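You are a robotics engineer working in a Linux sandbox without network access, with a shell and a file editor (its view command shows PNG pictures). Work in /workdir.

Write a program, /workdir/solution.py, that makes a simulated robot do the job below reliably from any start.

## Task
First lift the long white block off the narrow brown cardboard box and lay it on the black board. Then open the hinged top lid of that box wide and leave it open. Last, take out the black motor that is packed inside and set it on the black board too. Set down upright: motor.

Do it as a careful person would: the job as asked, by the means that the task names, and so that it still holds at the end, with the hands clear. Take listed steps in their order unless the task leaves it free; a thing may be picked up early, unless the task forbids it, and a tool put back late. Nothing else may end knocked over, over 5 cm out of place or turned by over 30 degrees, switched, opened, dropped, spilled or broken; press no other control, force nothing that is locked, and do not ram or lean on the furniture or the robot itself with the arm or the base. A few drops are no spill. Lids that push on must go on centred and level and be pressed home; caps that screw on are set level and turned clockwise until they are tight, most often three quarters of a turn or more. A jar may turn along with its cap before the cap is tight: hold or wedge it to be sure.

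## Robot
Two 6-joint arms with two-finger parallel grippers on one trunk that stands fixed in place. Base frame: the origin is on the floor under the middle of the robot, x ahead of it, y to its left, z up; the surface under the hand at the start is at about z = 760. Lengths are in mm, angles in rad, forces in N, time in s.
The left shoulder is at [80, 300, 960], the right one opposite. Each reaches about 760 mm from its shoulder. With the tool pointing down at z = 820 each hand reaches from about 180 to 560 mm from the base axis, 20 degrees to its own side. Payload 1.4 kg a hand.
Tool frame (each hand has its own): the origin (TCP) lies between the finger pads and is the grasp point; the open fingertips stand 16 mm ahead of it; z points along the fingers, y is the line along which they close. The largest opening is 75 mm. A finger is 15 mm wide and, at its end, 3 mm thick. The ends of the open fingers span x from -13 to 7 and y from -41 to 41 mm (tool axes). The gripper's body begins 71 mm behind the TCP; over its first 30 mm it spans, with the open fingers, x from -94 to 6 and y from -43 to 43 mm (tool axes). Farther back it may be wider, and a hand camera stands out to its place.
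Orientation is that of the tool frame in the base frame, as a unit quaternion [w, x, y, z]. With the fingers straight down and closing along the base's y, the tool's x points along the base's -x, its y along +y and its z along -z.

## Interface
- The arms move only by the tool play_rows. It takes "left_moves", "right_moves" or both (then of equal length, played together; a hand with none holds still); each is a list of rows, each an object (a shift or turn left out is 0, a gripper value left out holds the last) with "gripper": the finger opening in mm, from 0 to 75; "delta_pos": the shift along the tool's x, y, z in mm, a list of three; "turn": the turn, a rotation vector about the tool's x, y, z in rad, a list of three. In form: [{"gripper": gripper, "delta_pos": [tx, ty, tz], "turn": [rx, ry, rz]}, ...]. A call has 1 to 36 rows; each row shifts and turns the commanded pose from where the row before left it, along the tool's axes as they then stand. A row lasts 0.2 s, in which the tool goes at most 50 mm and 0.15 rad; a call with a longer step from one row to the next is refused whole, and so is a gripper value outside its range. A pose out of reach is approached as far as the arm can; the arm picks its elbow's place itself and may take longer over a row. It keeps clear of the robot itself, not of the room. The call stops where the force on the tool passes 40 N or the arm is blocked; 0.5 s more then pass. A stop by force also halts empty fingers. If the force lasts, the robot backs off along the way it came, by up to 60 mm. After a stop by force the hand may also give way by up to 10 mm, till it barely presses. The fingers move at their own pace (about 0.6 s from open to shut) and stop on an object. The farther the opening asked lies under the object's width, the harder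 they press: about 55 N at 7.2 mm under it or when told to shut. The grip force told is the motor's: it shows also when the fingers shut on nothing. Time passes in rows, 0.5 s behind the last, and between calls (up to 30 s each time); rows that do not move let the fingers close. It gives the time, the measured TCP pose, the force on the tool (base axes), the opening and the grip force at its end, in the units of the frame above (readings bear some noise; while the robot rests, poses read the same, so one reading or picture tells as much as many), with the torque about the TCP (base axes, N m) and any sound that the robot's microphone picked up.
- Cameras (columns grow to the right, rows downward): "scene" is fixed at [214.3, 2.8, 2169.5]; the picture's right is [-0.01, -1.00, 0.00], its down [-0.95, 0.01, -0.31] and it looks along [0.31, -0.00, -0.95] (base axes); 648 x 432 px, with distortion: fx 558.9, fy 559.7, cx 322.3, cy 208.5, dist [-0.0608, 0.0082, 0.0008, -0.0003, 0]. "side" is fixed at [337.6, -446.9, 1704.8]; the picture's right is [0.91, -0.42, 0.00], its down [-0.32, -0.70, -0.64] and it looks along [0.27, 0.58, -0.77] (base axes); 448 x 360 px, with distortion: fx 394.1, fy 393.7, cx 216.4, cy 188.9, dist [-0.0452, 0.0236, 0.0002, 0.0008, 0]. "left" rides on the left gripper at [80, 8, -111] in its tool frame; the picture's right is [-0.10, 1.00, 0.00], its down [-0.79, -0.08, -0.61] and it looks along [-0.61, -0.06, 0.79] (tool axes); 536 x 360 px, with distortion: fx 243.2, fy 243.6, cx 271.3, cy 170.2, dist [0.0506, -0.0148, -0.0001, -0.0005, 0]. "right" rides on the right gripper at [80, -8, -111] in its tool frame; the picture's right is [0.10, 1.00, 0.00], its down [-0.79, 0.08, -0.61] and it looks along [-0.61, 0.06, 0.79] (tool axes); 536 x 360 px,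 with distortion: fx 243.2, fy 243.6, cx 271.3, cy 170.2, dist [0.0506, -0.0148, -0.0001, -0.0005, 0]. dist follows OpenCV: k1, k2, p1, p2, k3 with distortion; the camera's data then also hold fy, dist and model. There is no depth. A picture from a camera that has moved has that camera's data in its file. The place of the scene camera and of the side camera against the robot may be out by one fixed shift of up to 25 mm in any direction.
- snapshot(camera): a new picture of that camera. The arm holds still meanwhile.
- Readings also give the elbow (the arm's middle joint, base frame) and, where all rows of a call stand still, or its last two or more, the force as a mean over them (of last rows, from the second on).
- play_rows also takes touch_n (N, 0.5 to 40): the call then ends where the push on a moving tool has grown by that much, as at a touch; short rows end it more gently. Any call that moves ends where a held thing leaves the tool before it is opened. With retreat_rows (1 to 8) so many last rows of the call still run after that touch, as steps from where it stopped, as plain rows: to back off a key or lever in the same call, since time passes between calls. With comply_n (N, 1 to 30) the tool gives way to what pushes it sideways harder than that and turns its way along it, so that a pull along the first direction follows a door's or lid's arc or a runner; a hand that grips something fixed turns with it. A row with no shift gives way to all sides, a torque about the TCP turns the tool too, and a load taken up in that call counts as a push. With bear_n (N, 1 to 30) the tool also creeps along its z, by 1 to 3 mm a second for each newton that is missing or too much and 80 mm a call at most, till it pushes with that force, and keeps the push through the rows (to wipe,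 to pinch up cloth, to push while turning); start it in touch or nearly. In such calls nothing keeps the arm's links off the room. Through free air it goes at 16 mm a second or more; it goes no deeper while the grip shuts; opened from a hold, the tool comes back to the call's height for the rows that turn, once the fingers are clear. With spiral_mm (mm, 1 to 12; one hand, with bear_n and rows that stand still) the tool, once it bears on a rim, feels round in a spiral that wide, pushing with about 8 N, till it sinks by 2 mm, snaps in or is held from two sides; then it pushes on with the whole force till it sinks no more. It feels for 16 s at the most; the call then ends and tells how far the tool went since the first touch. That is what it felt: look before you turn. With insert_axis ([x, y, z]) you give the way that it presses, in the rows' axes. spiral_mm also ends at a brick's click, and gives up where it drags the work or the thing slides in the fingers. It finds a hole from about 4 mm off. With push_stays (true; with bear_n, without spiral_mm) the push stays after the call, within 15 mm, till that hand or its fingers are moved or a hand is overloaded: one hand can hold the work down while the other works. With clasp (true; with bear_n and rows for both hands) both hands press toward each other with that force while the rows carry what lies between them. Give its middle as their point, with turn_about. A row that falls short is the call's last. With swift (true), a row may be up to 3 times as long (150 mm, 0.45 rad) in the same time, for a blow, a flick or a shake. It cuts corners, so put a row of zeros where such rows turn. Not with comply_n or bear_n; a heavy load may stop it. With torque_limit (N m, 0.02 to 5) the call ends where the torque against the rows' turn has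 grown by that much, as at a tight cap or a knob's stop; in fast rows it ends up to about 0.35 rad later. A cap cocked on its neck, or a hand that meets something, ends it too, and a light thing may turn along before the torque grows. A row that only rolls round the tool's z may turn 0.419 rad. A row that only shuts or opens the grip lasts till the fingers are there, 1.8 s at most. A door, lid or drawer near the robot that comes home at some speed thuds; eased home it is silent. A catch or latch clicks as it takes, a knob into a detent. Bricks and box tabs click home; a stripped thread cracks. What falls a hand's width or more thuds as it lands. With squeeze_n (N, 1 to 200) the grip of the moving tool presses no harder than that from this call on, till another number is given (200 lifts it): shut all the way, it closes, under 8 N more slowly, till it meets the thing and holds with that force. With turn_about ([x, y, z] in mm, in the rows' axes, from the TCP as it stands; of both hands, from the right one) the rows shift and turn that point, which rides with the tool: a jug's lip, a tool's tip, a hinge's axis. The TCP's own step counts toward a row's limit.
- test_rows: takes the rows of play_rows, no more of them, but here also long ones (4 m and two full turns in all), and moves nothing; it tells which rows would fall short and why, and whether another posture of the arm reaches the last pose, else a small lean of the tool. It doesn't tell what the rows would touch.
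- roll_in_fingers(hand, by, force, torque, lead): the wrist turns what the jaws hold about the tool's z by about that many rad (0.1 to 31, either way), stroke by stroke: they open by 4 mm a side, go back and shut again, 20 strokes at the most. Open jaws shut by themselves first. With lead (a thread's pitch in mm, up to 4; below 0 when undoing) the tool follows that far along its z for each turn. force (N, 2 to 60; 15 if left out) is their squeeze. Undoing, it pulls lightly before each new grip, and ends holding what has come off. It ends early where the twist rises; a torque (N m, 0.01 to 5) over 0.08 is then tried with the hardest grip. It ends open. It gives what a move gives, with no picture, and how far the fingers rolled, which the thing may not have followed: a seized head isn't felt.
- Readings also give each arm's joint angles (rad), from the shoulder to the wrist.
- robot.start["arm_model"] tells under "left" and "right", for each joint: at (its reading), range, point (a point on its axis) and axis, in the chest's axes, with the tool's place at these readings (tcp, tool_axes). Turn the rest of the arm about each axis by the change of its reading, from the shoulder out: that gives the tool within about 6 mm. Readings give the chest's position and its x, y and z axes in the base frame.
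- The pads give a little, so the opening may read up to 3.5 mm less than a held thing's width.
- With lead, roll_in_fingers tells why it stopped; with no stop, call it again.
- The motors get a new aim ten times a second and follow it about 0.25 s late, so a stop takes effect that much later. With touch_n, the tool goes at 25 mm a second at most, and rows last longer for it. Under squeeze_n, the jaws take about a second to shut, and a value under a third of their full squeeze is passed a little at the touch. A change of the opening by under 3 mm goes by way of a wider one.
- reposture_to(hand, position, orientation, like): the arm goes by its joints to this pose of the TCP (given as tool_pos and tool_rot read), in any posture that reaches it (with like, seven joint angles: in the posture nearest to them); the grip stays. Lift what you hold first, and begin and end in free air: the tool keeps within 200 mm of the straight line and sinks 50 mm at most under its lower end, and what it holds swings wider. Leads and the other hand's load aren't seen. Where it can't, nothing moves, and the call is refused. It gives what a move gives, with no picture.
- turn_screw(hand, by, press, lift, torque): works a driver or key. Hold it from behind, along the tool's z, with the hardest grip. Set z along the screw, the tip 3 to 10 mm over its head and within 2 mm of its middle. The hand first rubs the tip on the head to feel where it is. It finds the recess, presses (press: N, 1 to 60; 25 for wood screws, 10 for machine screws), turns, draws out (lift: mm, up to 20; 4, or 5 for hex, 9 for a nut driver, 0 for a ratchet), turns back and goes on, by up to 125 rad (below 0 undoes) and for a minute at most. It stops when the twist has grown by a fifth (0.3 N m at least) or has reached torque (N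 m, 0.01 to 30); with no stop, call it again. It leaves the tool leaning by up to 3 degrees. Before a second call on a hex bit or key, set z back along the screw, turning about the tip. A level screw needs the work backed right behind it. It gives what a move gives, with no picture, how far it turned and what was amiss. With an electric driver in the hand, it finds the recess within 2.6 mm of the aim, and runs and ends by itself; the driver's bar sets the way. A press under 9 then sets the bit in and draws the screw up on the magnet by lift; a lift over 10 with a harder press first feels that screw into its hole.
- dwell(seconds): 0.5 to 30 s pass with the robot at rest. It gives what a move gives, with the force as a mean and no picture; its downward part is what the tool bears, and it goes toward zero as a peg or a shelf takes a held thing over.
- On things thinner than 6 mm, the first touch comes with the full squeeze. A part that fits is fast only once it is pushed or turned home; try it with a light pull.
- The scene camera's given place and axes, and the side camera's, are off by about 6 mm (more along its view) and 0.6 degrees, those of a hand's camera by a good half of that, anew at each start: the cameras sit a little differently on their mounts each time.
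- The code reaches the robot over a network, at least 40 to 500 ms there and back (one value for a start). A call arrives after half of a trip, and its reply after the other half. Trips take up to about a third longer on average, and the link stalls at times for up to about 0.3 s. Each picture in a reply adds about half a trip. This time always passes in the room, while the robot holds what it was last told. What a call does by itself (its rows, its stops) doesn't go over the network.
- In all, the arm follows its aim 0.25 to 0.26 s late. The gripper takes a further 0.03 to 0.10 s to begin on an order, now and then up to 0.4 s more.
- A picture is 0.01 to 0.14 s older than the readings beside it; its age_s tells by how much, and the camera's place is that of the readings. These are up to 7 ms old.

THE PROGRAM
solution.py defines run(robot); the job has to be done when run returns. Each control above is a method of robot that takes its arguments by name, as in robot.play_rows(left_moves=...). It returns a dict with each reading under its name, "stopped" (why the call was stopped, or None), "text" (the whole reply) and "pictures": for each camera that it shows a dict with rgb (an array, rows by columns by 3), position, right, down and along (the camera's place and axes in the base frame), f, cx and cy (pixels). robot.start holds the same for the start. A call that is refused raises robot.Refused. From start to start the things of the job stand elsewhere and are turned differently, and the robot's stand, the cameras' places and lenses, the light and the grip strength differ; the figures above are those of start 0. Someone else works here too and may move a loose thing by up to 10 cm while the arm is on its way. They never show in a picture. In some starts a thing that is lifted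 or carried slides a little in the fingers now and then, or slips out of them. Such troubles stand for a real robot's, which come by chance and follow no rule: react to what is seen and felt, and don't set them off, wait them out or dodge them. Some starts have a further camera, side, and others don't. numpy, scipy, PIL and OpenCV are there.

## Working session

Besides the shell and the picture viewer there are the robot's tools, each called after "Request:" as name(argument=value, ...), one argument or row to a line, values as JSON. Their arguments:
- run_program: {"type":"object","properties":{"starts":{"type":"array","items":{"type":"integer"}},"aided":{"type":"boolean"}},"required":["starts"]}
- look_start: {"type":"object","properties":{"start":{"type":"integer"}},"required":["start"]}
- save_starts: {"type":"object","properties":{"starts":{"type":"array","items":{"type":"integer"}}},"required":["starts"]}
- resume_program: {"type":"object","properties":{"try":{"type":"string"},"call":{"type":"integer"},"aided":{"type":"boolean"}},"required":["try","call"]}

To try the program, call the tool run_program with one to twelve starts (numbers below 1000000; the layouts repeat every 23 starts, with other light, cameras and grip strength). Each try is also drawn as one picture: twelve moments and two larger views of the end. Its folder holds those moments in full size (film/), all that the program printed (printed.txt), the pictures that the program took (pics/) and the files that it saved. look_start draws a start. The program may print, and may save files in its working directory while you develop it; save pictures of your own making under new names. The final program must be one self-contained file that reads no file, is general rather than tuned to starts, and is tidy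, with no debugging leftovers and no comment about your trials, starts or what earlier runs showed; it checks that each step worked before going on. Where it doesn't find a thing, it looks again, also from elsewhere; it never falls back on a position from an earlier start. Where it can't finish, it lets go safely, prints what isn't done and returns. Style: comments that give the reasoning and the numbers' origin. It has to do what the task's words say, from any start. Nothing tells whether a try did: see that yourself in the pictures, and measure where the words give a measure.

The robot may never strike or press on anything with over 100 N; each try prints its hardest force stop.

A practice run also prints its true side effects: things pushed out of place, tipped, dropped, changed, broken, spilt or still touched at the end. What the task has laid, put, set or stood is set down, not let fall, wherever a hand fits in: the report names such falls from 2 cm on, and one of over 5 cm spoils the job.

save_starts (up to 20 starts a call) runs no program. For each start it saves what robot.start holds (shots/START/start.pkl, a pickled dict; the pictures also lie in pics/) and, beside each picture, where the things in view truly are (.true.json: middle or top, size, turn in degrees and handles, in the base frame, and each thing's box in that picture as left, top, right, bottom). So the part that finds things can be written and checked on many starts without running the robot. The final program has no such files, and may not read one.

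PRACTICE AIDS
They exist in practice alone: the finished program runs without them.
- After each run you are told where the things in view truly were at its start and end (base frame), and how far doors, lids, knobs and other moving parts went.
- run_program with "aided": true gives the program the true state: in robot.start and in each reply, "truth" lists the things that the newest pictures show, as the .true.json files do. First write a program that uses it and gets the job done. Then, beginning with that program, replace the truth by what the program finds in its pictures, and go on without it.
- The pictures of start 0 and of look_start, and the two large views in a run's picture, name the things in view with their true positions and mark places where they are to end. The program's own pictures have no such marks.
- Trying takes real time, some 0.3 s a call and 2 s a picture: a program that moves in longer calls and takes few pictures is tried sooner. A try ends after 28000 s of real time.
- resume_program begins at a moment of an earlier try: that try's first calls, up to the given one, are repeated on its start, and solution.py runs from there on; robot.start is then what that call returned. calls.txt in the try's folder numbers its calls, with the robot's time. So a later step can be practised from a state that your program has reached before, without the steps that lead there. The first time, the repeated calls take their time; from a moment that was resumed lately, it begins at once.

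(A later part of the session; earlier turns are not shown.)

```bash
cd /workdir; wc -l p0_head.py p1_vision.py p2_arm.py p3_job.py; cat p0_head.py p1_vision.py
```

```text
   88 p0_head.py
  325 p1_vision.py
  172 p2_arm.py
  709 p3_job.py
 1294 total
"""Block off the box and on to the board, lid wide open, motor out and on to the board.

The left arm does all of it. The fixed camera tells roughly where box and board are. The hand
camera then fits the outline of each thing just before it is touched, because the arm's readings
are some millimetres and degrees out while lid and shaft leave only two or three millimetres.

Lengths are in mm and angles in degrees. The pose of a thing is (x, y, z of its foot, yaw), in
the base frame as the arm reads it.
"""
from collections import namedtuple
from copy import copy
from itertools import combinations, product

import cv2
import numpy as np
from scipy.ndimage import map_coordinates
from scipy.optimize import least_squares
from scipy.spatial import cKDTree
from scipy.spatial.transform import Rotation

# Sizes of the things (length, width, height).
BOX = (196, 71, 113)            # walls only; the lid is hinged at the far end
CARD = 2                        # thickness of the lid
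FLAP = 16                       # tuck flap under the lid's free end
BLOCK = (118, 24, 16)
BLOCK_TIPPED = (118, 16, 24)    # after a fall it may rest on a narrow side
BOARD = (378, 312, 17)
MOTOR = (42, 42, 47)            # body only
MOTOR_TIPPED = (47, 42, 42)     # on its side, with the shaft along x
BOSS, SHAFT = 2, 20             # how far these stand out of the motor's bright plate
CAP = 8                         # thickness of that plate and of its twin at the rear
BOX_FLOOR = 3
TABLE = 760                     # from the robot's data; the hand camera corrects it

TIP = np.array([6.5, 0, 16])    # the point of the wedge-shaped fingers, in the tool frame
WIDE = 75                       # largest opening
UP = np.array([0, 0, 1.0])


class Unfinished(Exception):
    """A step can't be completed."""


def spin(vector):
    return Rotation.from_rotvec(np.radians(vector)).as_matrix()


def turn(axis, angle):
    return spin(angle * np.eye(3)['xyz'.index(axis)])


def at(pose, points):
    """Points of a thing's own frame in the base frame."""
    return pose[:3] + np.asarray(points, float) @ turn('z', pose[3]).T


def within(pose, points):
    """Points of the base frame in a thing's own frame."""
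    return (np.asarray(points, float) - pose[:3]) @ turn('z', pose[3])


def outside(pose, size, points):
    """How far points lie outside a thing's footprint; below 0 inside it."""
    return (np.abs(within(pose, points)[..., :2]) - np.divide(size[:2], 2)).max(-1)


def wrap(angle, period):
    return (angle + period / 2) % period - period / 2


def ramp(value, low, high):
    return np.clip((value - low) / (high - low), 0, 1)


def cuboid(xs, ys, zs):
    return np.array(list(product(xs, ys, zs)), float)


def corners(size):
    return cuboid((-0.5, 0.5), (-0.5, 0.5), (0, 1)) * size


def grid(size, step):
    """Points all over a rectangle, its edges included."""
    xs, ys = (np.linspace(-side / 2, side / 2, int(side / step) + 1) for side in size[:2])
    return cuboid(xs, ys, [0])


# ---------------------------------------------------------------------------- pictures

class View:
    """A picture and the pose of its camera. A correction of its tilt turns it about pivot."""

    def __init__(self, picture, place, axes, pivot=None):
        self.rgb = picture['rgb'].astype(np.float32)
        self.focal = np.array([picture['f'], picture.get('fy', picture['f'])])
        self.centre = np.array([picture['cx'], picture['cy']])
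        self.dist = picture.get('dist', np.zeros(5))
        self.place, self.axes = place, axes
        self.pivot = place if pivot is None else pivot
        self.clear = np.zeros(self.rgb.shape[:2], np.uint8)
        self.clear[3:-3, 3:-3] = 1

    def pixel(self, points):
        local = (points - self.place) @ self.axes
        # The limits keep points far outside the picture from folding back into it.
        depth = np.maximum(local[..., 2], 1)
        x, y = (np.clip(local[..., i] / depth, -1.6, 1.6) for i in (0, 1))
        k1, k2, p1, p2, k3 = self.dist
        r = np.minimum(x * x + y * y, 2.5)
        gain = 1 + r * (k1 + r * (k2 + r * k3))
        bent = [x * gain + 2 * p1 * x * y + p2 * (r + 2 * x * x),
                y * gain + 2 * p2 * x * y + p1 * (r + 2 * y * y)]
        return np.stack(bent, -1) * self.focal + self.centre

    def hide(self, corners, margin=4):
        """Leave out what a convex body with these corners covers."""
        hull = cv2.convexHull(np.int32(self.pixel(corners)))
        cv2.fillConvexPoly(self.clear, hull, 0)
        cv2.polylines(self.clear, [hull], True, 0, 2 * margin)

    def straighten(self, change):
        self.place = self.pivot + spin(change) @ (self.place - self.pivot)
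        self.axes = spin(change) @ self.axes

    def shows(self, pixels):
        return sample(self.clear, pixels, 0) > 0


def sample(image, pixels, order=1):
    return map_coordinates(image, [pixels[..., 1], pixels[..., 0]], order=order, mode='nearest')


# Each material gives two maps. The first says from 0 to 1 how likely a pixel is of it and guides
# the search; the second is linear in the colours, so that an edge lies where it changes fastest.
# Typical colours: card (240, 205, 155), table (50, 38, 30), board (62, 65, 65), white is neutral.

def card(rgb):
    r, g, b = rgb.transpose(2, 0, 1)
    return ramp(g, 70, 110) * (0.5 + 0.5 * ramp(r - b, 15, 40)), (r + g) / 2 - 0.2 * b


def white(rgb):
    r, g, b = rgb.transpose(2, 0, 1)
    return ramp(b / (r + 1), 0.72, 0.94) * ramp(b, 85, 125), b - 0.6 * r


def metal(rgb):
    """The motor's caps are white where they mirror the light, elsewhere as dull as (130, 120, 110)."""
    r, g, b = rgb.transpose(2, 0, 1)
    return ramp(b / (r + 1), 0.68, 0.8) * ramp(b, 75, 125), b


def slate(rgb):
    r, g, b = cv2.GaussianBlur(rgb, (0, 0), 1).transpose(2, 0, 1)
    likely = ramp((g + b - 2 * r) / (2 * g + 1), -0.3, 0.25) * ramp(g, 28, 45) * ramp(g, 140, 110)
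    return likely, 100 * likely


def changed(rgb):
    """For the difference of two pictures."""
    size = np.linalg.norm(rgb, axis=2)
    return ramp(size, 10, 30), size


# An edge runs from a to b and has the thing on the side opposite to out. With the normals of its
# two faces given, it counts only where it is part of the silhouette. A slit is a thin dark line.
Edge = namedtuple('Edge', 'a b out count faces slit', defaults=((UP, -UP), False))


class Outline:
    """Points along the edges of a thing, in its own frame, and what the thing is made of.

    A search begins by comparing places span mm inside and outside; that must fit into the thing.
    """

    def __init__(self, material, edges, span=15):
        self.material, self.span = material, span
        self.edge = np.repeat(np.arange(len(edges)), [e.count for e in edges])
        a, b, self.out, _, self.faces, slit = (np.array(v, float)[self.edge] for v in zip(*edges))
        self.slit = slit > 0
        # The last 4 % at either end are left out, as corners are rounded.
        share = np.concatenate([(np.arange(e.count) + 0.5) / e.count for e in edges])
        self.points = a + (b - a) * (0.04 + 0.92 * share)[:, None]
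        self.along = (b - a) / np.linalg.norm(b - a, axis=1, keepdims=True)


def top_edges(size, counts, corner=0):
    """The four edges of a cuboid's top."""
    x, y, z = size[0] / 2, size[1] / 2, size[2]
    edges = []
    for s in (1, -1):
        edges.append(Edge((corner - x, s * y, z), (x - corner, s * y, z), (0, s, 0), counts[0]))
        edges.append(Edge((s * x, corner - y, z), (s * x, y - corner, z), (s, 0, 0), counts[1]))
    return edges


def silhouette_edges(size, spacing):
    """The twelve edges of a cuboid."""
    half, edges = np.diag(size) / 2, []
    for i in range(3):
        j, k = (i + 1) % 3, (i + 2) % 3
        for s, t in ((1, 1), (1, -1), (-1, 1), (-1, -1)):
            middle = half[2] + s * half[j] + t * half[k]
            faces = s * np.eye(3)[j], t * np.eye(3)[k]
            edges.append(Edge(middle - half[i], middle + half[i], sum(faces),
                              round(size[i] / spacing), faces))
    return edges


def sleeve_edges(size):
    """Where the block's white skin ends: at its silhouette, or 2 mm down a dark end that shows."""
    edges = [edge for edge in silhouette_edges(size, 7) if edge.out[2] > 0 or not edge.out[0]]
    for s in (1, -1):
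        x, y, z = s * size[0] / 2, size[1] / 2, size[2] - 2
        edges.append(Edge((x, -y, z), (x, y, z), -UP, 6, ((s, 0, 0), (0, 0, 0))))
    return edges


def cap_edges():
    """The two bright strips on top of a motor that lies on its side; its corners are cut off."""
    shifts = [np.array([s * (MOTOR_TIPPED[0] - CAP) / 2, 0, 0]) for s in (1, -1)]
    return [edge._replace(a=edge.a + shift, b=edge.b + shift) for shift in shifts
            for edge in top_edges((CAP, MOTOR_TIPPED[1] - 6, MOTOR_TIPPED[2]), (2, 8))]


def finger_edges():
    """Ends and outer edges (y, z) of the open fingers' flat face, measured in the hand camera."""
    edges, faces = [], ((1, 0, 0), (-1, 0, 0))
    for s, profile in ((1, ((41.4, 13.8), (45.8, -11), (62.3, -50), (62.2, -62))),
                       (-1, ((41.3, 13.8), (45.6, -11), (63.8, -54), (63.6, -62)))):
        line = [(TIP[0], s * y, z) for y, z in profile]
        edges += [Edge(a, b, (0, s, 0), n, faces) for a, b, n in zip(line, line[1:], (10, 10, 4))]
        edges.append(Edge((TIP[0], s * 39.6, 16.1), (TIP[0], s * 40.6, 16.1), UP, 5, faces))
    return edges


def on_lid(angle, radius, side=0.0, under=0.0):
    """A point of the lid, in the box's frame; radius counts from the hinge."""
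    hinge = np.array([BOX[0] / 2, 0, BOX[2] + CARD / 2])
    return hinge + turn('y', angle) @ [-radius, side, -under]


# A slit shows between the front wall and the shut lid, 2.5 mm behind the wall's outer face.
LID_LENGTH = BOX[0] - 2.5
SLIT = Edge(on_lid(0, LID_LENGTH, -32, 0.5), on_lid(0, LID_LENGTH, 32, 0.5), (-1, 0, 0), 14,
            slit=True)
SHUT_BOX = Outline(card, silhouette_edges((*BOX[:2], BOX[2] + CARD), 8) + [SLIT])
# With the lid up, the front wall's rim stands against the shaded inside, and the far wall's rim no
# longer against the background.
RIM = Edge((CARD - BOX[0] / 2, -28, BOX[2]), (CARD - BOX[0] / 2, 28, BOX[2]), (1, 0, 0), 10)
OPEN_BOX = Outline(card, [e for e in silhouette_edges(BOX, 8) if tuple(e.out) != (1, 0, 1)] + [RIM])
BOARD_TOP = Outline(slate, top_edges(BOARD, (24, 20)), span=30)
BLOCK_FLAT = Outline(white, sleeve_edges(BLOCK), span=10)
BLOCK_ON_EDGE = Outline(white, sleeve_edges(BLOCK_TIPPED), span=8)
# In the box the motor's plate differs from what is behind it by hue, outside it by brightness.
MOTOR_IN_BOX = Outline(white, top_edges(MOTOR, (10, 10), corner=5), span=10)
MOTOR_TOP = Outline(metal, top_edges(MOTOR, (10, 10), corner=5), span=10)
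MOTOR_SIDE = Outline(metal, cap_edges(), span=5)
FINGERS = Outline(changed, finger_edges(), span=3)


def project(view, outline, state):
    """Pixels of an outline's points, their outward normals and which of them can be seen.

    A state is a pose and two more angles that correct the view's tilt; many may be given at once.
    """
    tilt = spin(state[..., [4, 5, 3]] * [1, 1, 0])
    axes = tilt @ spin(state[..., 3:4] * UP)
    origin = view.pivot + np.einsum('...ij,...j->...i', tilt, state[..., :3] - view.pivot)
    pixels, ahead, outside = (
        view.pixel(origin[..., None, :] + (outline.points + shift) @ axes.swapaxes(-1, -2))
        for shift in (0, outline.along, outline.out))
    normals = (ahead - pixels)[..., ::-1] * [-1, 1]
    normals *= np.sign(((outside - pixels) * normals).sum(-1, keepdims=True))
    normals /= np.linalg.norm(normals, axis=-1, keepdims=True) + 1e-9
    eye = np.einsum('...i,...ij->...j', view.place - origin, axes)[..., None, :] - outline.points
    facing = np.einsum('...ni,nki->...nk', eye, outline.faces) > 0
    return pixels, normals, facing[..., 0] != facing[..., 1]


def slopes(view, outline, state, scale):
    """How many pixels each point moves across its edge when a value changes by its scale."""
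    pixels, normals, _ = project(view, outline, state + np.vstack([0 * scale, np.diag(scale) / 100]))
    return ((pixels[1:] - pixels[0]) * normals[0]).sum(-1).T * 100


def search(view, outline, guess, spread, count=5000):
    """The state within guess +- spread whose outline best parts the material from the rest.

    The best of many drawn states are varied round by round, each time by about as many pixels as
    that round's span, over which the contrast across the edges is taken.
    """
    likely = outline.material(view.rgb)[0]
    random = np.random.default_rng(0)
    states = guess + random.uniform(-1, 1, (count, 6)) * spread
    first = outline.span * view.focal[0] / np.linalg.norm(guess[:3] - view.place)
    for span in np.geomspace(max(first, 4), 2.5, 6):
        soft = cv2.GaussianBlur(likely, (0, 0), span / 2.5)
        scores = []
        for part in np.array_split(states, len(states) // 500):
            pixels, normals, rim = project(view, outline, part)
            rim &= ~outline.slit
            inner, outer = (sample(soft, pixels + s * span * normals, 0) for s in (-1, 1))
            # A hidden point speaks neither for a state nor against it.
            contrast = np.where(view.shows(pixels), inner - outer, 0.1)
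            scores.append((contrast * rim).sum(1) / rim.sum(1))
        best = states[np.argsort(-np.concatenate(scores))[:40]]
        moves = slopes(view, outline, best[0], spread) / span
        scatter = np.linalg.inv(4 * moves.T @ moves / len(moves) + 8 * np.eye(6))
        varied = best[random.integers(0, len(best), 1000)]
        varied = varied + random.multivariate_normal(np.zeros(6), scatter, 1000) * spread
        states = np.vstack([best, np.clip(varied, guess - spread, guess + spread)])
    return best[0]


def find_edges(image, pixels, normals, slit, reach):
    """How far along each normal the clearest edge lies, within reach pixels, and its contrast."""
    offsets = np.arange(-reach - 3, reach + 3.01, 0.25)
    lines = pixels[:, None] + normals[:, None] * offsets[:, None]
    across = normals[:, None, ::-1] * [-1, 1]
    profile = sum(sample(image, lines + k * across) for k in (-1.5, 0, 1.5)) / 3
    step = profile[:, 8:-16] - profile[:, 16:-8]
    dip = np.minimum(profile[:, :-24], profile[:, 24:]) - profile[:, 12:-12]
    contrast, offsets = np.where(slit[:, None], dip, step), offsets[12:-12]
    peak = (contrast * (1 - 0.4 * (offsets / reach) ** 2)).argmax(1)
    top = contrast[np.arange(len(peak)), peak]
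    weight = np.maximum(contrast - 0.6 * top[:, None], 0)
    weight *= np.abs(offsets - offsets[peak, None]) <= 1.5
    return weight @ offsets / (weight.sum(1) + 1e-9), top


SURE = 0.6                      # share of an outline that must be found where it is expected
CERTAIN = 0.72                  # and in a wide search, where look-alikes come to about 0.55


# found tells for each point whether it lies on an edge, seen whether it is in view at all.
class Fit(namedtuple('Fit', 'pose tilt found seen')):
    def share(self):
        """The share of the outline that was found; a few points in view prove little."""
        return self.found.sum() / max(self.seen.sum(), 20)


def refine(view, outline, state, guess, spread, reaches):
    """Draw the outline on to the picture's edges. guess +- spread holds what they leave open."""
    image = outline.material(view.rgb)[1]
    for reach in reaches:
        pixels, normals, rim = project(view, outline, state)
        gaps, contrast = find_edges(image, pixels, normals, outline.slit, reach)
        seen = rim & view.shows(pixels)
        # A contrast of 9 is about three times the cameras' grain.
        clear = seen & (contrast > 9) & view.shows(pixels + normals * gaps[:, None])
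        moves = slopes(view, outline, state, spread)
        # Reweighted least squares: points far from the others' verdict lose their say.
        width, step = max(0.6, reach / 4), np.zeros(6)
        for loose in (8, 4, 2, 1, 1, 1):
            weight = clear / (1 + ((gaps - moves @ step) / (loose * width)) ** 2) / width ** 2
            step = np.linalg.solve(moves.T * weight @ moves + 2 * np.eye(6),
                                   moves.T @ (weight * gaps) + 2 * (guess - state) / spread)
        state = state + step * spread
    return Fit(state[:4], state[4:], clear & (np.abs(gaps - moves @ step) < 1.5), seen)


def locate(view, outline, pose, spread, wide=False):
    """Fit an outline near a pose; spread is for x, y, z, yaw and tilt. If wide, search first."""
    guess, spread = np.r_[pose, 0, 0], np.r_[spread, spread[-1]].astype(float)
    if wide:
        state = search(view, outline, guess, spread)
        return refine(view, outline, state, guess, spread, (5, 4, 3, 2, 2))
    return refine(view, outline, guess, guess, spread, (14, 8, 5, 3, 2, 2))


def track(view, outline, pose, near, far):
    """Fit an outline close by; unless nearly all of it is there, see if it is better farther off."""
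    fit = locate(view, outline, pose, near)
    if fit.share() < 0.85:
        other = locate(view, outline, pose, far, True)
        if other.share() > max(CERTAIN, fit.share() + 0.1) and other.found.sum() >= fit.found.sum():
            return other
    return fit


def light_patches(view, level, area):
    """Middles of the white or grey patches of about this area, taken to lie at this level."""
    step = 2
    points = np.dstack(np.broadcast_arrays(*np.ogrid[250:750:step, -330:480:step], level))
    pixels = view.pixel(points)
    red, blue = (sample(view.rgb[..., i], pixels) for i in (0, 2))
    # A sheen makes the board as bright as dull metal, so each place is held against its neighbours.
    mask = (blue > cv2.medianBlur(np.uint8(blue), 61) + 25.0) & (blue > 0.74 * red)
    # This takes away the white leads on the table, which are 5 mm thick, but not the motor's caps.
    mask = cv2.morphologyEx(np.uint8(mask & view.shows(pixels)), cv2.MORPH_OPEN, np.ones((3, 3)))
    count, labels = cv2.connectedComponents(mask)
    patches = (points[labels == label] for label in range(1, count))
    return [patch.mean(0) for patch in patches if 0.08 < len(patch) * step ** 2 / area < 3.5]


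def motor_tilt(view, pose):
    """By how much the plate of a standing motor is off level."""
    view = copy(view)
    view.pivot = at(pose, MOTOR[2] * UP)
    return np.linalg.norm(locate(view, MOTOR_TOP, pose, (5, 5, 5, 10, 30)).tilt)


def shaft_end(view, pose):
    """Which way along x the shaft of a lying motor points. The body may hide it at the far end."""
    near = np.sign(within(pose, view.place)[0])
    lines = cuboid(near * (MOTOR_TIPPED[0] / 2 + np.arange(8, SHAFT, 2)), np.arange(-4, 5),
                   [MOTOR_TIPPED[2] / 2]).reshape(-1, 9, 3)
    # The shaft's glint is about 150 brighter than the board or the table.
    contrast = np.ptp(sample(view.rgb[..., 2], view.pixel(at(pose, lines))), axis=1)
    return near if np.median(contrast) > 50 else -near
```

```bash
cd /workdir; cat p2_arm.py; sed -n 1,330p p3_job.py
```

```text
# ---------------------------------------------------------------------------- the arm

def attitude(heading, lean, roll=0):
    """Tool axes for fingers that point down, then lean forward by lean and to the left by roll."""
    return turn('z', heading) @ turn('x', roll) @ turn('y', -lean) @ np.diag([-1.0, 1, -1])


def gripper_parts(opening):
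    """Corners of the two fingers and the body, in the tool frame, from their outline on camera."""
    finger = np.array([(7, 0, 16), (7, 4, 16), (0, 0, 16), (-13, 0, -2), (-62, 0, -62),
                       (7, 8, -11), (7, 26, -52), (7, 26, -70), (7, 0, -70), (-40, 26, -70)], float)
    finger[:, 1] += opening / 2
    return finger, finger * [1, -1, 1], cuboid((7, -60), (-46, 46), (-62, -110))


def hand_points(opening):
    """Points all over the gripper, and over its camera; from the tip and in the tool's axes."""
    wrist = cuboid((7, -94), (-46, 46), (-71, -170))
    # A 42 mm square case round the camera's given place, and its bracket.
    side = ((97, -98), (63, -124), (111, -116), (77, -142), (7, -150), (7, -170))
    camera = [(x, y, z) for x, z in side for y in (-15, 31)]
    return [np.vstack([np.linspace(a, b, 12) for part in parts for a, b in combinations(part, 2)]) - TIP
            for parts in ((*gripper_parts(opening), wrist), [camera])]


class Arm:
    """The left arm, steered by the point midway between its fingertips."""

    def __init__(self, robot):
        self.robot, self.reading = robot, robot.start
        # How the hand is truly turned against its reading; this stays much the same in the tool
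        # frame from pose to pose, so the pictures of the box can measure it.
        self.twist = np.eye(3)
        picture = robot.start['pictures']['left']
        self.mount = ((picture['position'] - self.tcp) @ self.axes,
                      self.axes.T @ camera_axes(picture))
        self.model = {key: np.array(value) for key, value in robot.start['arm_model']['left'].items()
                      if key in ('at', 'range', 'point', 'axis', 'tcp', 'tool_axes')}
        self.chest = np.array(robot.start['chest position'])
        self.shoulder = self.chest + self.model['point'][0]
        # Every joint keeps 0.06 rad from its stops, and the elbow stays bent by 0.5 rad: nearer to
        # straight, its friction reads as a force of tens of newtons and stops the moves.
        self.limits = self.model['range'] + [0.06, -0.06]
        upper, fore = np.diff(self.model['point'][2:5], axis=0)
        bend = np.arccos(upper @ fore / np.linalg.norm(upper) / np.linalg.norm(fore))
        self.limits[3, 0] = self.model['at'][3] - bend + 0.5

    @property
    def tcp(self):
        return np.array(self.reading['left_tool_pos'])

    @property
    def axes(self):
        return tool_axes(self.reading['left_tool_rot']) @ self.twist

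    @property
    def tip(self):
        return self.tcp + self.axes @ TIP

    @property
    def heading(self):
        return np.degrees(np.arctan2(-self.axes[0, 1], self.axes[1, 1]))

    @property
    def lean(self):
        return np.degrees(np.arctan2(-self.axes[2, 0], -self.axes[2, 2]))

    @property
    def opening(self):
        return self.reading['left_opening']

    def reaches(self, tip, axes):
        """Whether the arm's model gets there within the limits."""
        model = self.model
        free = np.nonzero(self.limits[:, 0] < self.limits[:, 1])[0]
        low, high = self.limits[free].T

        def miss(angles):
            turns = Rotation.from_rotvec(model['axis'][free] * (angles - model['at'][free])[:, None])
            place, frame = model['tcp'], model['tool_axes'].T @ self.twist
            for point, matrix in zip(model['point'][free][::-1], turns.as_matrix()[::-1]):
                place, frame = point + matrix @ (place - point), matrix @ frame
            return np.r_[self.chest + place + frame @ TIP - tip, 200 * (frame - axes).ravel()]

        first = np.clip(model['at'][free], low + 0.01, high - 0.01)
        return least_squares(miss, first, bounds=(low, high), ftol=1e-3, max_nfev=25).cost < 0.5

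    def play(self, rows, **options):
        self.reading = self.robot.play_rows(left_moves=rows, **options)
        return not self.reading['stopped']

    def move(self, tip, axes=None, pace=30, opening=None):
        """Go straight there at pace mm a row. False if the call was stopped.

        The rows count from the measured pose, so each move also makes up for what the soft joints
        left over from the last.
        """
        start = self.axes
        axes = start if axes is None else axes
        shift = tip - axes @ TIP - self.tcp
        swing = Rotation.from_matrix(self.twist @ start.T @ axes @ self.twist.T).as_rotvec()
        count = int(np.ceil(max(np.linalg.norm(shift) / pace, np.linalg.norm(swing) / 0.11, 1)))
        rows = []
        for i in range(count):
            frame = start @ self.twist.T @ spin(np.degrees(swing) * i / count)
            rows.append({'delta_pos': (shift @ frame / count).tolist(),
                         'turn': (swing / count).tolist()})
        if opening is not None:
            rows[0]['gripper'] = opening
        return all(self.play(rows[i:i + 36]) for i in range(0, count, 36))

    def creep(self, level):
        """Sink to a level in steps too small to overshoot much, or until something holds it up.

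        The joints stick over about 6 mm of height, so 10 mm without effect mean a touch; at about
        0.7 N/mm that is a gentle one. The last row takes the strain off again. After a free
        descent 2 mm of it must go, or the hand slips on when the fingers move.
        """
        start, strain = self.tip[2], 0
        while self.tip[2] > level + 0.5 and strain < 10:
            before = self.tip[2]
            step = np.clip(0.7 * (before - level), 1.2, 3)
            self.move(self.tip - step * UP)
            strain = max(strain + step - (before - self.tip[2]), 0)
        if start > level + 0.5:
            self.move(self.tip + (2 if strain < 10 else strain) * UP)

    def grip(self, opening, squeeze=200):
        self.play([{'gripper': opening}], squeeze_n=squeeze)

    def view(self):
        picture = self.robot.snapshot(camera='left')['pictures']['left']
        place, axes = self.mount
        view = View(picture, self.tcp + self.axes @ place, self.axes @ axes, self.tcp)
        for part in gripper_parts(self.opening):
            view.hide(self.tcp + part @ self.axes.T)
        return view

    def find_mount(self):
        """Measure where the hand camera truly sits; its given place is out by up to 10 mm.

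        The fingers may be darker or lighter than what is behind them, but they are all that
        changes between a picture with them shut and one with them open.
        """
        views = []
        for opening in (0, WIDE):
            self.grip(opening)
            views.append(View(self.robot.snapshot(camera='left')['pictures']['left'], *self.mount))
        shut, view = views
        view.rgb -= shut.rgb * np.median((view.rgb + 1) / (shut.rgb + 1))    # the exposure adapts
        fit = locate(view, FINGERS, np.zeros(4), (12, 12, 12, 0.5, 0.5), True)
        if fit.share() < 0.8:
            return False
        view.straighten(-np.r_[fit.tilt, 0])
        self.mount = within(fit.pose, view.place), turn('z', -fit.pose[3]) @ view.axes
        return True

    def straighten(self, change):
        """Take over that the hand is truly turned by this much more, about the base's axes."""
        self.twist = self.twist @ spin(change @ self.axes)


def tool_axes(quaternion):
    return Rotation.from_quat(np.roll(quaternion, -1)).as_matrix()


def camera_axes(picture):
    """The given axes are rounded; this makes them square again."""
    u, _, v = np.linalg.svd(np.array([picture['right'], picture['down'], picture['along']]).T)
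    return u @ v


# ---------------------------------------------------------------------------- the job

# A thing in one of the ways it can rest. holds: where the fingertips may go, in its own frame, the
# best first. ready: the opening on the way there. widths: what the opening may read when it is
# held (the pads give by up to 3.5 mm). skew: how far askew the fingers may close on it. lean: the
# hand's; every degree adds 3 mm to its reach over the board.
Thing = namedtuple('Thing', 'name outline size holds ready widths squeeze skew lean', defaults=[32])
# The block is soft foam: 12 N dent it by about 3 mm, 30 N would halve its width. Held in the
# middle it hangs level; the other holds serve where that is out of reach or too near the box.
# They lie below its foot, so that the fingers sink until they touch what it lies on.
FLAT_BLOCK = Thing('block', BLOCK_FLAT, BLOCK, [(x, 0, -3) for x in (0, -15, -30, -45)],
                   44, (5, 28), 12, 45)
TIPPED_BLOCK = FLAT_BLOCK._replace(outline=BLOCK_ON_EDGE, size=BLOCK_TIPPED)
# The fingers are too thick to pass between the motor's body and the walls, so they take its 5 mm
# shaft, as low as the boss allows. Opened by more than 14 mm they would rub on the walls.
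STANDING_MOTOR = Thing('motor', MOTOR_TOP, (*MOTOR[:2], MOTOR[2] + SHAFT),
                       [(0, 0, MOTOR[2] + BOSS + 1.5)], 24, (2, 7), 200, 45)
PACKED_MOTOR = STANDING_MOTOR._replace(outline=MOTOR_IN_BOX, ready=14)
LEANING_MOTOR = STANDING_MOTOR._replace(ready=34)
# If it has fallen over, the end of its shaft is pinched so lightly that it swings upright when it
# is lifted.
LYING_MOTOR = Thing('motor', MOTOR_SIDE, MOTOR_TIPPED,
                    [(MOTOR_TIPPED[0] / 2 + SHAFT - 4, 0, MOTOR_TIPPED[2] / 2 - 6)],
                    20, (2, 9), 8, 15)
AT_THE_BOX = {'block': (FLAT_BLOCK, TIPPED_BLOCK), 'motor': (PACKED_MOTOR,)}
ELSEWHERE = {'block': (FLAT_BLOCK, TIPPED_BLOCK), 'motor': (STANDING_MOTOR, LYING_MOTOR)}

# Spreads of a fit (x, y, z, yaw, tilt). From pose to pose the readings' error changes by about
# STEADY; somebody may also have moved the thing by 100 mm.
STEADY = (5, 5, 4, 1.5, 1.2)
MOVED = (115, 115, 4, 40, 1.2)
OVER_ALL = TABLE + BOX[2] + 60  # a height at which the hand may go anywhere
LEAST_ROOM = 10                 # a thing comes to rest up to so far from its spot

PINCH = 177                     # radius from the hinge at which the lid is pinched
AJAR = 28                       # the pinch holds to about 40 degrees
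LID_WIDE = 125                  # its stop is at 150


def hand_at(thing, pose):
    """Tip and axes of the hand when the thing in it is at this pose."""
    return at(pose, thing.holds[0]), attitude(pose[3], thing.lean)


class Job:
    def __init__(self, robot):
        self.robot, self.arm = robot, Arm(robot)
        self.box = self.board = None
        self.lid = 0
        self.taken = np.zeros((0, 3))   # what lies on the board, in the board's frame
        self.held = None                # the thing in the fingers, with its present hold and lean
        self.kept = None                # the spot that is kept free for the motor
        self.placed = {}                # thing and pose, by name, of what has been set down

    # ------------------------------------------------------------------------ getting about

    def bearing(self, point):
        x, y, _ = point - self.arm.shoulder
        return np.degrees(np.arctan2(y, x))

    def drawn_in(self, tip, axes):
        """The nearest point toward the robot that the arm reaches."""
        for back in range(0, 360, 12):
            if self.arm.reaches(tip - [back, 0, 0], axes):
                return tip - [back, 0, 0]
        raise Unfinished('a place is out of reach')

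    def travel(self, tip, axes, opening=None):
        """Take the empty hand there over the top of everything on the table."""
        arm, stops = self.arm, []
        if arm.tip[2] < OVER_ALL - 15:
            stops.append((np.r_[arm.tip[:2], OVER_ALL], arm.axes, 30, None))
        if tip[2] < OVER_ALL - 15 and np.linalg.norm((tip - arm.tip)[:2]) > 40:
            stops.append((np.r_[tip[:2], OVER_ALL], axes, 40, opening))
        for place, frame, *rest in stops + [(tip, axes, 40, opening)]:
            if not arm.move(self.drawn_in(place, frame), frame, *rest):
                raise Unfinished('the arm was stopped on its way')

    def withdraw(self):
        """Set down whatever is still held, right where it is, and take the hand away."""
        if self.held and self.holds():
            self.arm.creep(self.box[2])
        self.let_go(max(self.arm.opening + 10, 14))
        self.travel(self.arm.shoulder + [300, 0, 30], attitude(0, 10), WIDE)

    # ------------------------------------------------------------------------ box and board

    def fixed_views(self):
        for camera in ('scene', 'side'):
            if camera in self.robot.start['pictures']:
                picture = self.robot.snapshot(camera=camera)['pictures'][camera]
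                yield View(picture, np.array(picture['position']), camera_axes(picture))

    def find_box_and_board(self):
        """Both from one fixed camera, so that they share its error of up to 25 mm."""
        for _ in range(3):
            for view in self.fixed_views():
                # The spreads cover what the left arm can reach.
                box = locate(view, SHUT_BOX, [540, 200, TABLE, 0], (200, 250, 0.1, 90, 0.01), True)
                board = locate(view, BOARD_TOP, [500, 0, TABLE, 0], (200, 300, 0.1, 90, 0.01), True)
                # The box's shaded sides are lost against the table, so less is asked of it.
                if box.share() > 0.4 and board.share() > SURE:
                    self.box, self.board, self.taken = box.pose, board.pose, self.taken[:0]
                    view.hide(at(self.box, corners(BOX)))
                    self.note_taken(view)
                    return
            # The arm may be in the way: swing it outward.
            self.travel(self.arm.shoulder + turn('z', 35) @ (self.arm.tip - self.arm.shoulder),
                        turn('z', 35) @ self.arm.axes)
        raise Unfinished('the box and the board were not found')

    def calibrate(self):
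        """Find the hand camera's mount, with the fingers held up against wall and ceiling."""
        arm = self.arm
        for heading, lean in ((30, 88), (55, 85), (0, 88), (15, 100)):
            # In front of the shoulder, high enough for the camera, which now hangs below the hand.
            tip = arm.shoulder + turn('z', heading) @ [430, 0, 160]
            self.travel(tip, attitude(heading, lean), 0)
            if arm.find_mount():
                return
        raise Unfinished('the hand camera does not see its own fingers')

    def face_box(self, back=0):
        """From here the hand camera sees the whole box below the open fingers."""
        tip = at(self.box, [-115 - back, 0, 235 + back / 2])
        self.travel(tip, attitude(self.box[3], 16), WIDE)

    def align_with_box(self):
        """Tie the fixed camera's findings to the arm's readings, and measure the hand's twist."""
        arm = self.arm
        for back in (0, 50):
            self.face_box(back)
            # The fixed camera is out by up to 25 mm and the hand by up to 6 degrees.
            fit = locate(arm.view(), SHUT_BOX, self.box, (50, 50, 12, 10, 7), True)
            if fit.share() > CERTAIN:
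                break
        else:
            return False
        if fit.found[SHUT_BOX.slit].mean() < 0.5:
            return False
        # The box stands level and the fixed camera has its yaw to a degree, so whatever else the
        # fit shows is the hand's doing.
        arm.straighten(-np.r_[fit.tilt, 0])
        error = self.box[3] - fit.pose[3]
        arm.straighten(error * UP)
        shift = np.r_[arm.tcp + turn('z', error) @ (fit.pose[:3] - arm.tcp) - self.box[:3], 0]
        self.box, self.board = self.box + shift, self.board + shift
        return True

    def survey(self):
        # The idle right hand starts beside the board, where the left one needs room.
        step = np.array([-10, -35, 20]) @ tool_axes(self.robot.start['right_tool_rot'])
        self.robot.play_rows(right_moves=[{'delta_pos': step.tolist()}] * 6)
        self.find_box_and_board()
        self.calibrate()
        for _ in range(3):
            if self.align_with_box():
                # The motor is held higher up than the block, so less of the board is in its reach.
                self.kept = self.choose_spot(STANDING_MOTOR)
                return
            self.travel(self.arm.shoulder + [330, 60, 60], attitude(10, 10))
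            self.find_box_and_board()
        raise Unfinished("the hand camera did not find the box, with the lid's free end near")

    def below_lid(self, view):
        """A lid that is ajar covers the far half of the rims."""
        if 0 < self.lid < 90:
            view.hide(at(self.box, cuboid((-15, BOX[0] / 2), (-45, 45), [BOX[2]])))
        return view

    def see_box(self, view, anywhere=False):
        """Bring the box's pose and the hand's twist up to date. False if it isn't there."""
        outline = OPEN_BOX if self.lid else SHUT_BOX
        self.below_lid(view)
        fit = (track(view, outline, self.box, STEADY, MOVED) if anywhere
               else locate(view, outline, self.box, STEADY))
        # From beside the box a shaded side wall shows, and the fit may take its top for its foot.
        # That gives a rough place but a false tilt.
        ahead = abs(within(fit.pose, view.place)[1]) < BOX[1] / 2
        if fit.share() < SURE or (ahead and np.abs(fit.tilt).max() > 4):
            return False
        self.box = fit.pose
        if ahead:
            view.straighten(-np.r_[fit.tilt, 0])
            self.arm.straighten(-np.r_[fit.tilt, 0])
        if self.lid > 90:
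            view.hide(at(self.box, corners((0, *BOX[1:])) - [BOX[0] / 2 - CARD, 0, 0]))
        return True

    def view_of_box(self):
        """Stand before the box, wherever it is by now, and return the view."""
        for back in (0, 0, 60, 0, 120, 0, 0):
            self.face_box(back)
            view, before = self.arm.view(), self.box
            if self.see_box(view, True) and not back and np.linalg.norm(self.box - before) < 15:
                return view
        raise Unfinished('the box was lost from sight')

    def note_taken(self, view):
        """All that may lie on the board is light; the board itself stays under 110."""
        points = grid(np.subtract(BOARD, 24), 5) + BOARD[2] * UP
        pixels = view.pixel(at(self.board, points))
        light = view.shows(pixels) & (sample(view.rgb[..., 1], pixels) > 135)
        self.taken = np.vstack([self.taken, points[light]])

    def see_board(self, view):
        """Follow the board if it has been moved; the view must already leave out what is held."""
        view.hide(at(self.box, corners(BOX)))
        pose = np.r_[self.board[:2], self.box[2], self.board[3]]
        fit = track(view, BOARD_TOP, pose, (8, 8, 4, 2, 2), (115, 115, 6, 40, 3))
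        if fit.share() < SURE:
            return False
        self.board = fit.pose
        self.note_taken(view)
        return True

    def on_board(self, points):
        return outside(self.board, BOARD, points).max() < 0

    def in_box(self, point):
        return outside(self.box, BOX, point) < 0 and point[2] < self.box[2] + BOX[2] - 15

    def board_side(self):
        return np.sign(within(self.box, self.board[:3])[1])

    # ------------------------------------------------------------------------ finding things

    def match(self, things, view, guesses, reach):
        """The best match within reach (x, y) of the guessed feet, as (thing, pose), or None."""
        best, found = CERTAIN, None
        for guess, thing in product(guesses, things):
            fit = locate(view, thing.outline, np.r_[guess, 0], (*reach, 3, 90, 0.3), True)
            if fit.share() > best:
                # An outline's two ends are alike; its x is taken to point away from the robot.
                bearing = self.bearing(fit.pose[:3])
                fit.pose[3] = bearing + wrap(fit.pose[3] - bearing, 180)
                if thing is LYING_MOTOR:
                    end = shaft_end(view, fit.pose)
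                    thing = thing._replace(holds=np.multiply(thing.holds, [end, 1, 1]))
                # Upright, the tilt reads under 3 degrees; with one edge on the block it is 20.
                if thing is STANDING_MOTOR and motor_tilt(view, fit.pose) > 8:
                    thing = LEANING_MOTOR
                best, found = fit.share(), (thing, fit.pose)
        return found

    def look_at_box(self, name):
        view = self.view_of_box()
        level = BOX[2] + CARD if name == 'block' else BOX_FLOOR
        found = self.match(AT_THE_BOX[name], view, [at(self.box, level * UP)], (110, 60))
        if found is None and name == 'motor':
            # From farther forward the front wall hides less of the inside.
            self.travel(at(self.box, [-10, 0, 160]), attitude(self.box[3], 16), WIDE)
            view = self.arm.view()
            self.see_box(view)
            found = self.match(AT_THE_BOX[name], view, [at(self.box, [-40, 0, level])], (50, 25))
        return found

    def may_lie_at(self, point):
        """Labels and note pads look much alike, but lie beyond the hand's reach and any fall."""
        return (np.hypot(*(point - self.arm.shoulder)[:2]) < 650
                and (self.on_board(point) or outside(self.box, BOX, point) < 180))

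    def look_round(self, name, near=()):
        """Look over these places, then over the board and the table all round the box."""
        side = self.board_side()
        tour = at(self.box, [(-40, 130 * side, 0), (-40, 290 * side, 0), (-200, 0, 0),
                             (-40, -130 * side, 0)])
        for back, place in [*product((45, 110), near), *product((45, 110), tour)]:
            heading = self.bearing(place) / 2
            tip = np.r_[place[:2], self.box[2] + 130] + turn('z', heading) @ [-back, 0, back]
            self.travel(tip, attitude(heading, 14), WIDE)
            view = self.arm.view()
            self.see_board(view)
            for other, (thing, pose) in self.placed.items():
                if other != name:
                    view.hide(at(pose, corners(thing.size)))
            length, width, height = BLOCK if name == 'block' else MOTOR
            patches = light_patches(view, self.box[2] + BOARD[2] + height, length * width)
            seeds = [*near, *filter(self.may_lie_at, patches)]
            feet = [np.r_[seed[:2], self.box[2] + BOARD[2] * self.on_board(seed)] for seed in seeds]
            found = self.match(ELSEWHERE[name], view, feet, (40, 40))
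            if found:
                return found
        return None

    def follow(self, thing, pose):
        """Look at the thing again from where the hand is now. None if it is no longer there."""
        view, local = self.arm.view(), within(self.box, pose[:3])
        # In the box the front wall may hide the motor; then it is where the box says.
        boxed = self.in_box(pose[:3]) and self.see_box(view)
        pose = np.r_[at(self.box, local), pose[3]]
        fit = locate(view, thing.outline, pose, (6, 6, 3, 4, 0.3))
        if fit.share() > SURE and np.linalg.norm((fit.pose - pose)[:3]) < 18:
            return fit.pose
        # What is out of the picture, or rests aslant and so fits only by half, has not gone.
        return pose if boxed or fit.seen.sum() < 15 or fit.share() > 0.35 else None

    # ------------------------------------------------------------------------ picking up

    def clearance(self, tip, axes, parts):
        """How far the hand's parts keep from the walls. Each stays wholly on one side of them.

        Beside the board, its edge counts too. A finger slides off a wall's thin rim, but not off
        the board, so that is taken to be 5 mm larger.
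        """
        inside, off_board, gaps = self.in_box(tip), not self.on_board(tip), []
        for part in parts:
            points = tip + part @ axes.T
            height, out = points[:, 2] - self.box[2], outside(self.box, BOX, points)
            sides = (out, -out - CARD) if inside else (out,)
            gaps.append(max(np.maximum(apart, height - BOX[2]).min() for apart in sides))
            if off_board and not inside:
                out = outside(self.board, BOARD, points)
                gaps.append(np.maximum(out, height - BOARD[2]).min() - 5)
        return min(gaps)

    def plan_grip(self, thing, pose):
        """The least awkward grip in reach and clear of the box: (hold, axes, opening), or None.

        Far places are reached only with the fingers leaning forward; beyond 44 degrees the camera
        would come within 40 mm of the fingertips' level. Fingers that close askew turn the light
        block into line. A roll to the side lets the hand work next to a wall.
        """
        along = pose[3] if thing.size[0] > thing.size[1] else self.box[3]
        on_lid_top = pose[2] > self.box[2] + BOX[2] - 15
        grips = []
        for skew in range(-thing.skew, thing.skew + 1, 15):
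            opening = thing.ready / np.cos(np.radians(skew))
            parts = hand_points(opening)
            # The fingers lean, so the middle of their pads is over a point 4 mm ahead of the tips.
```

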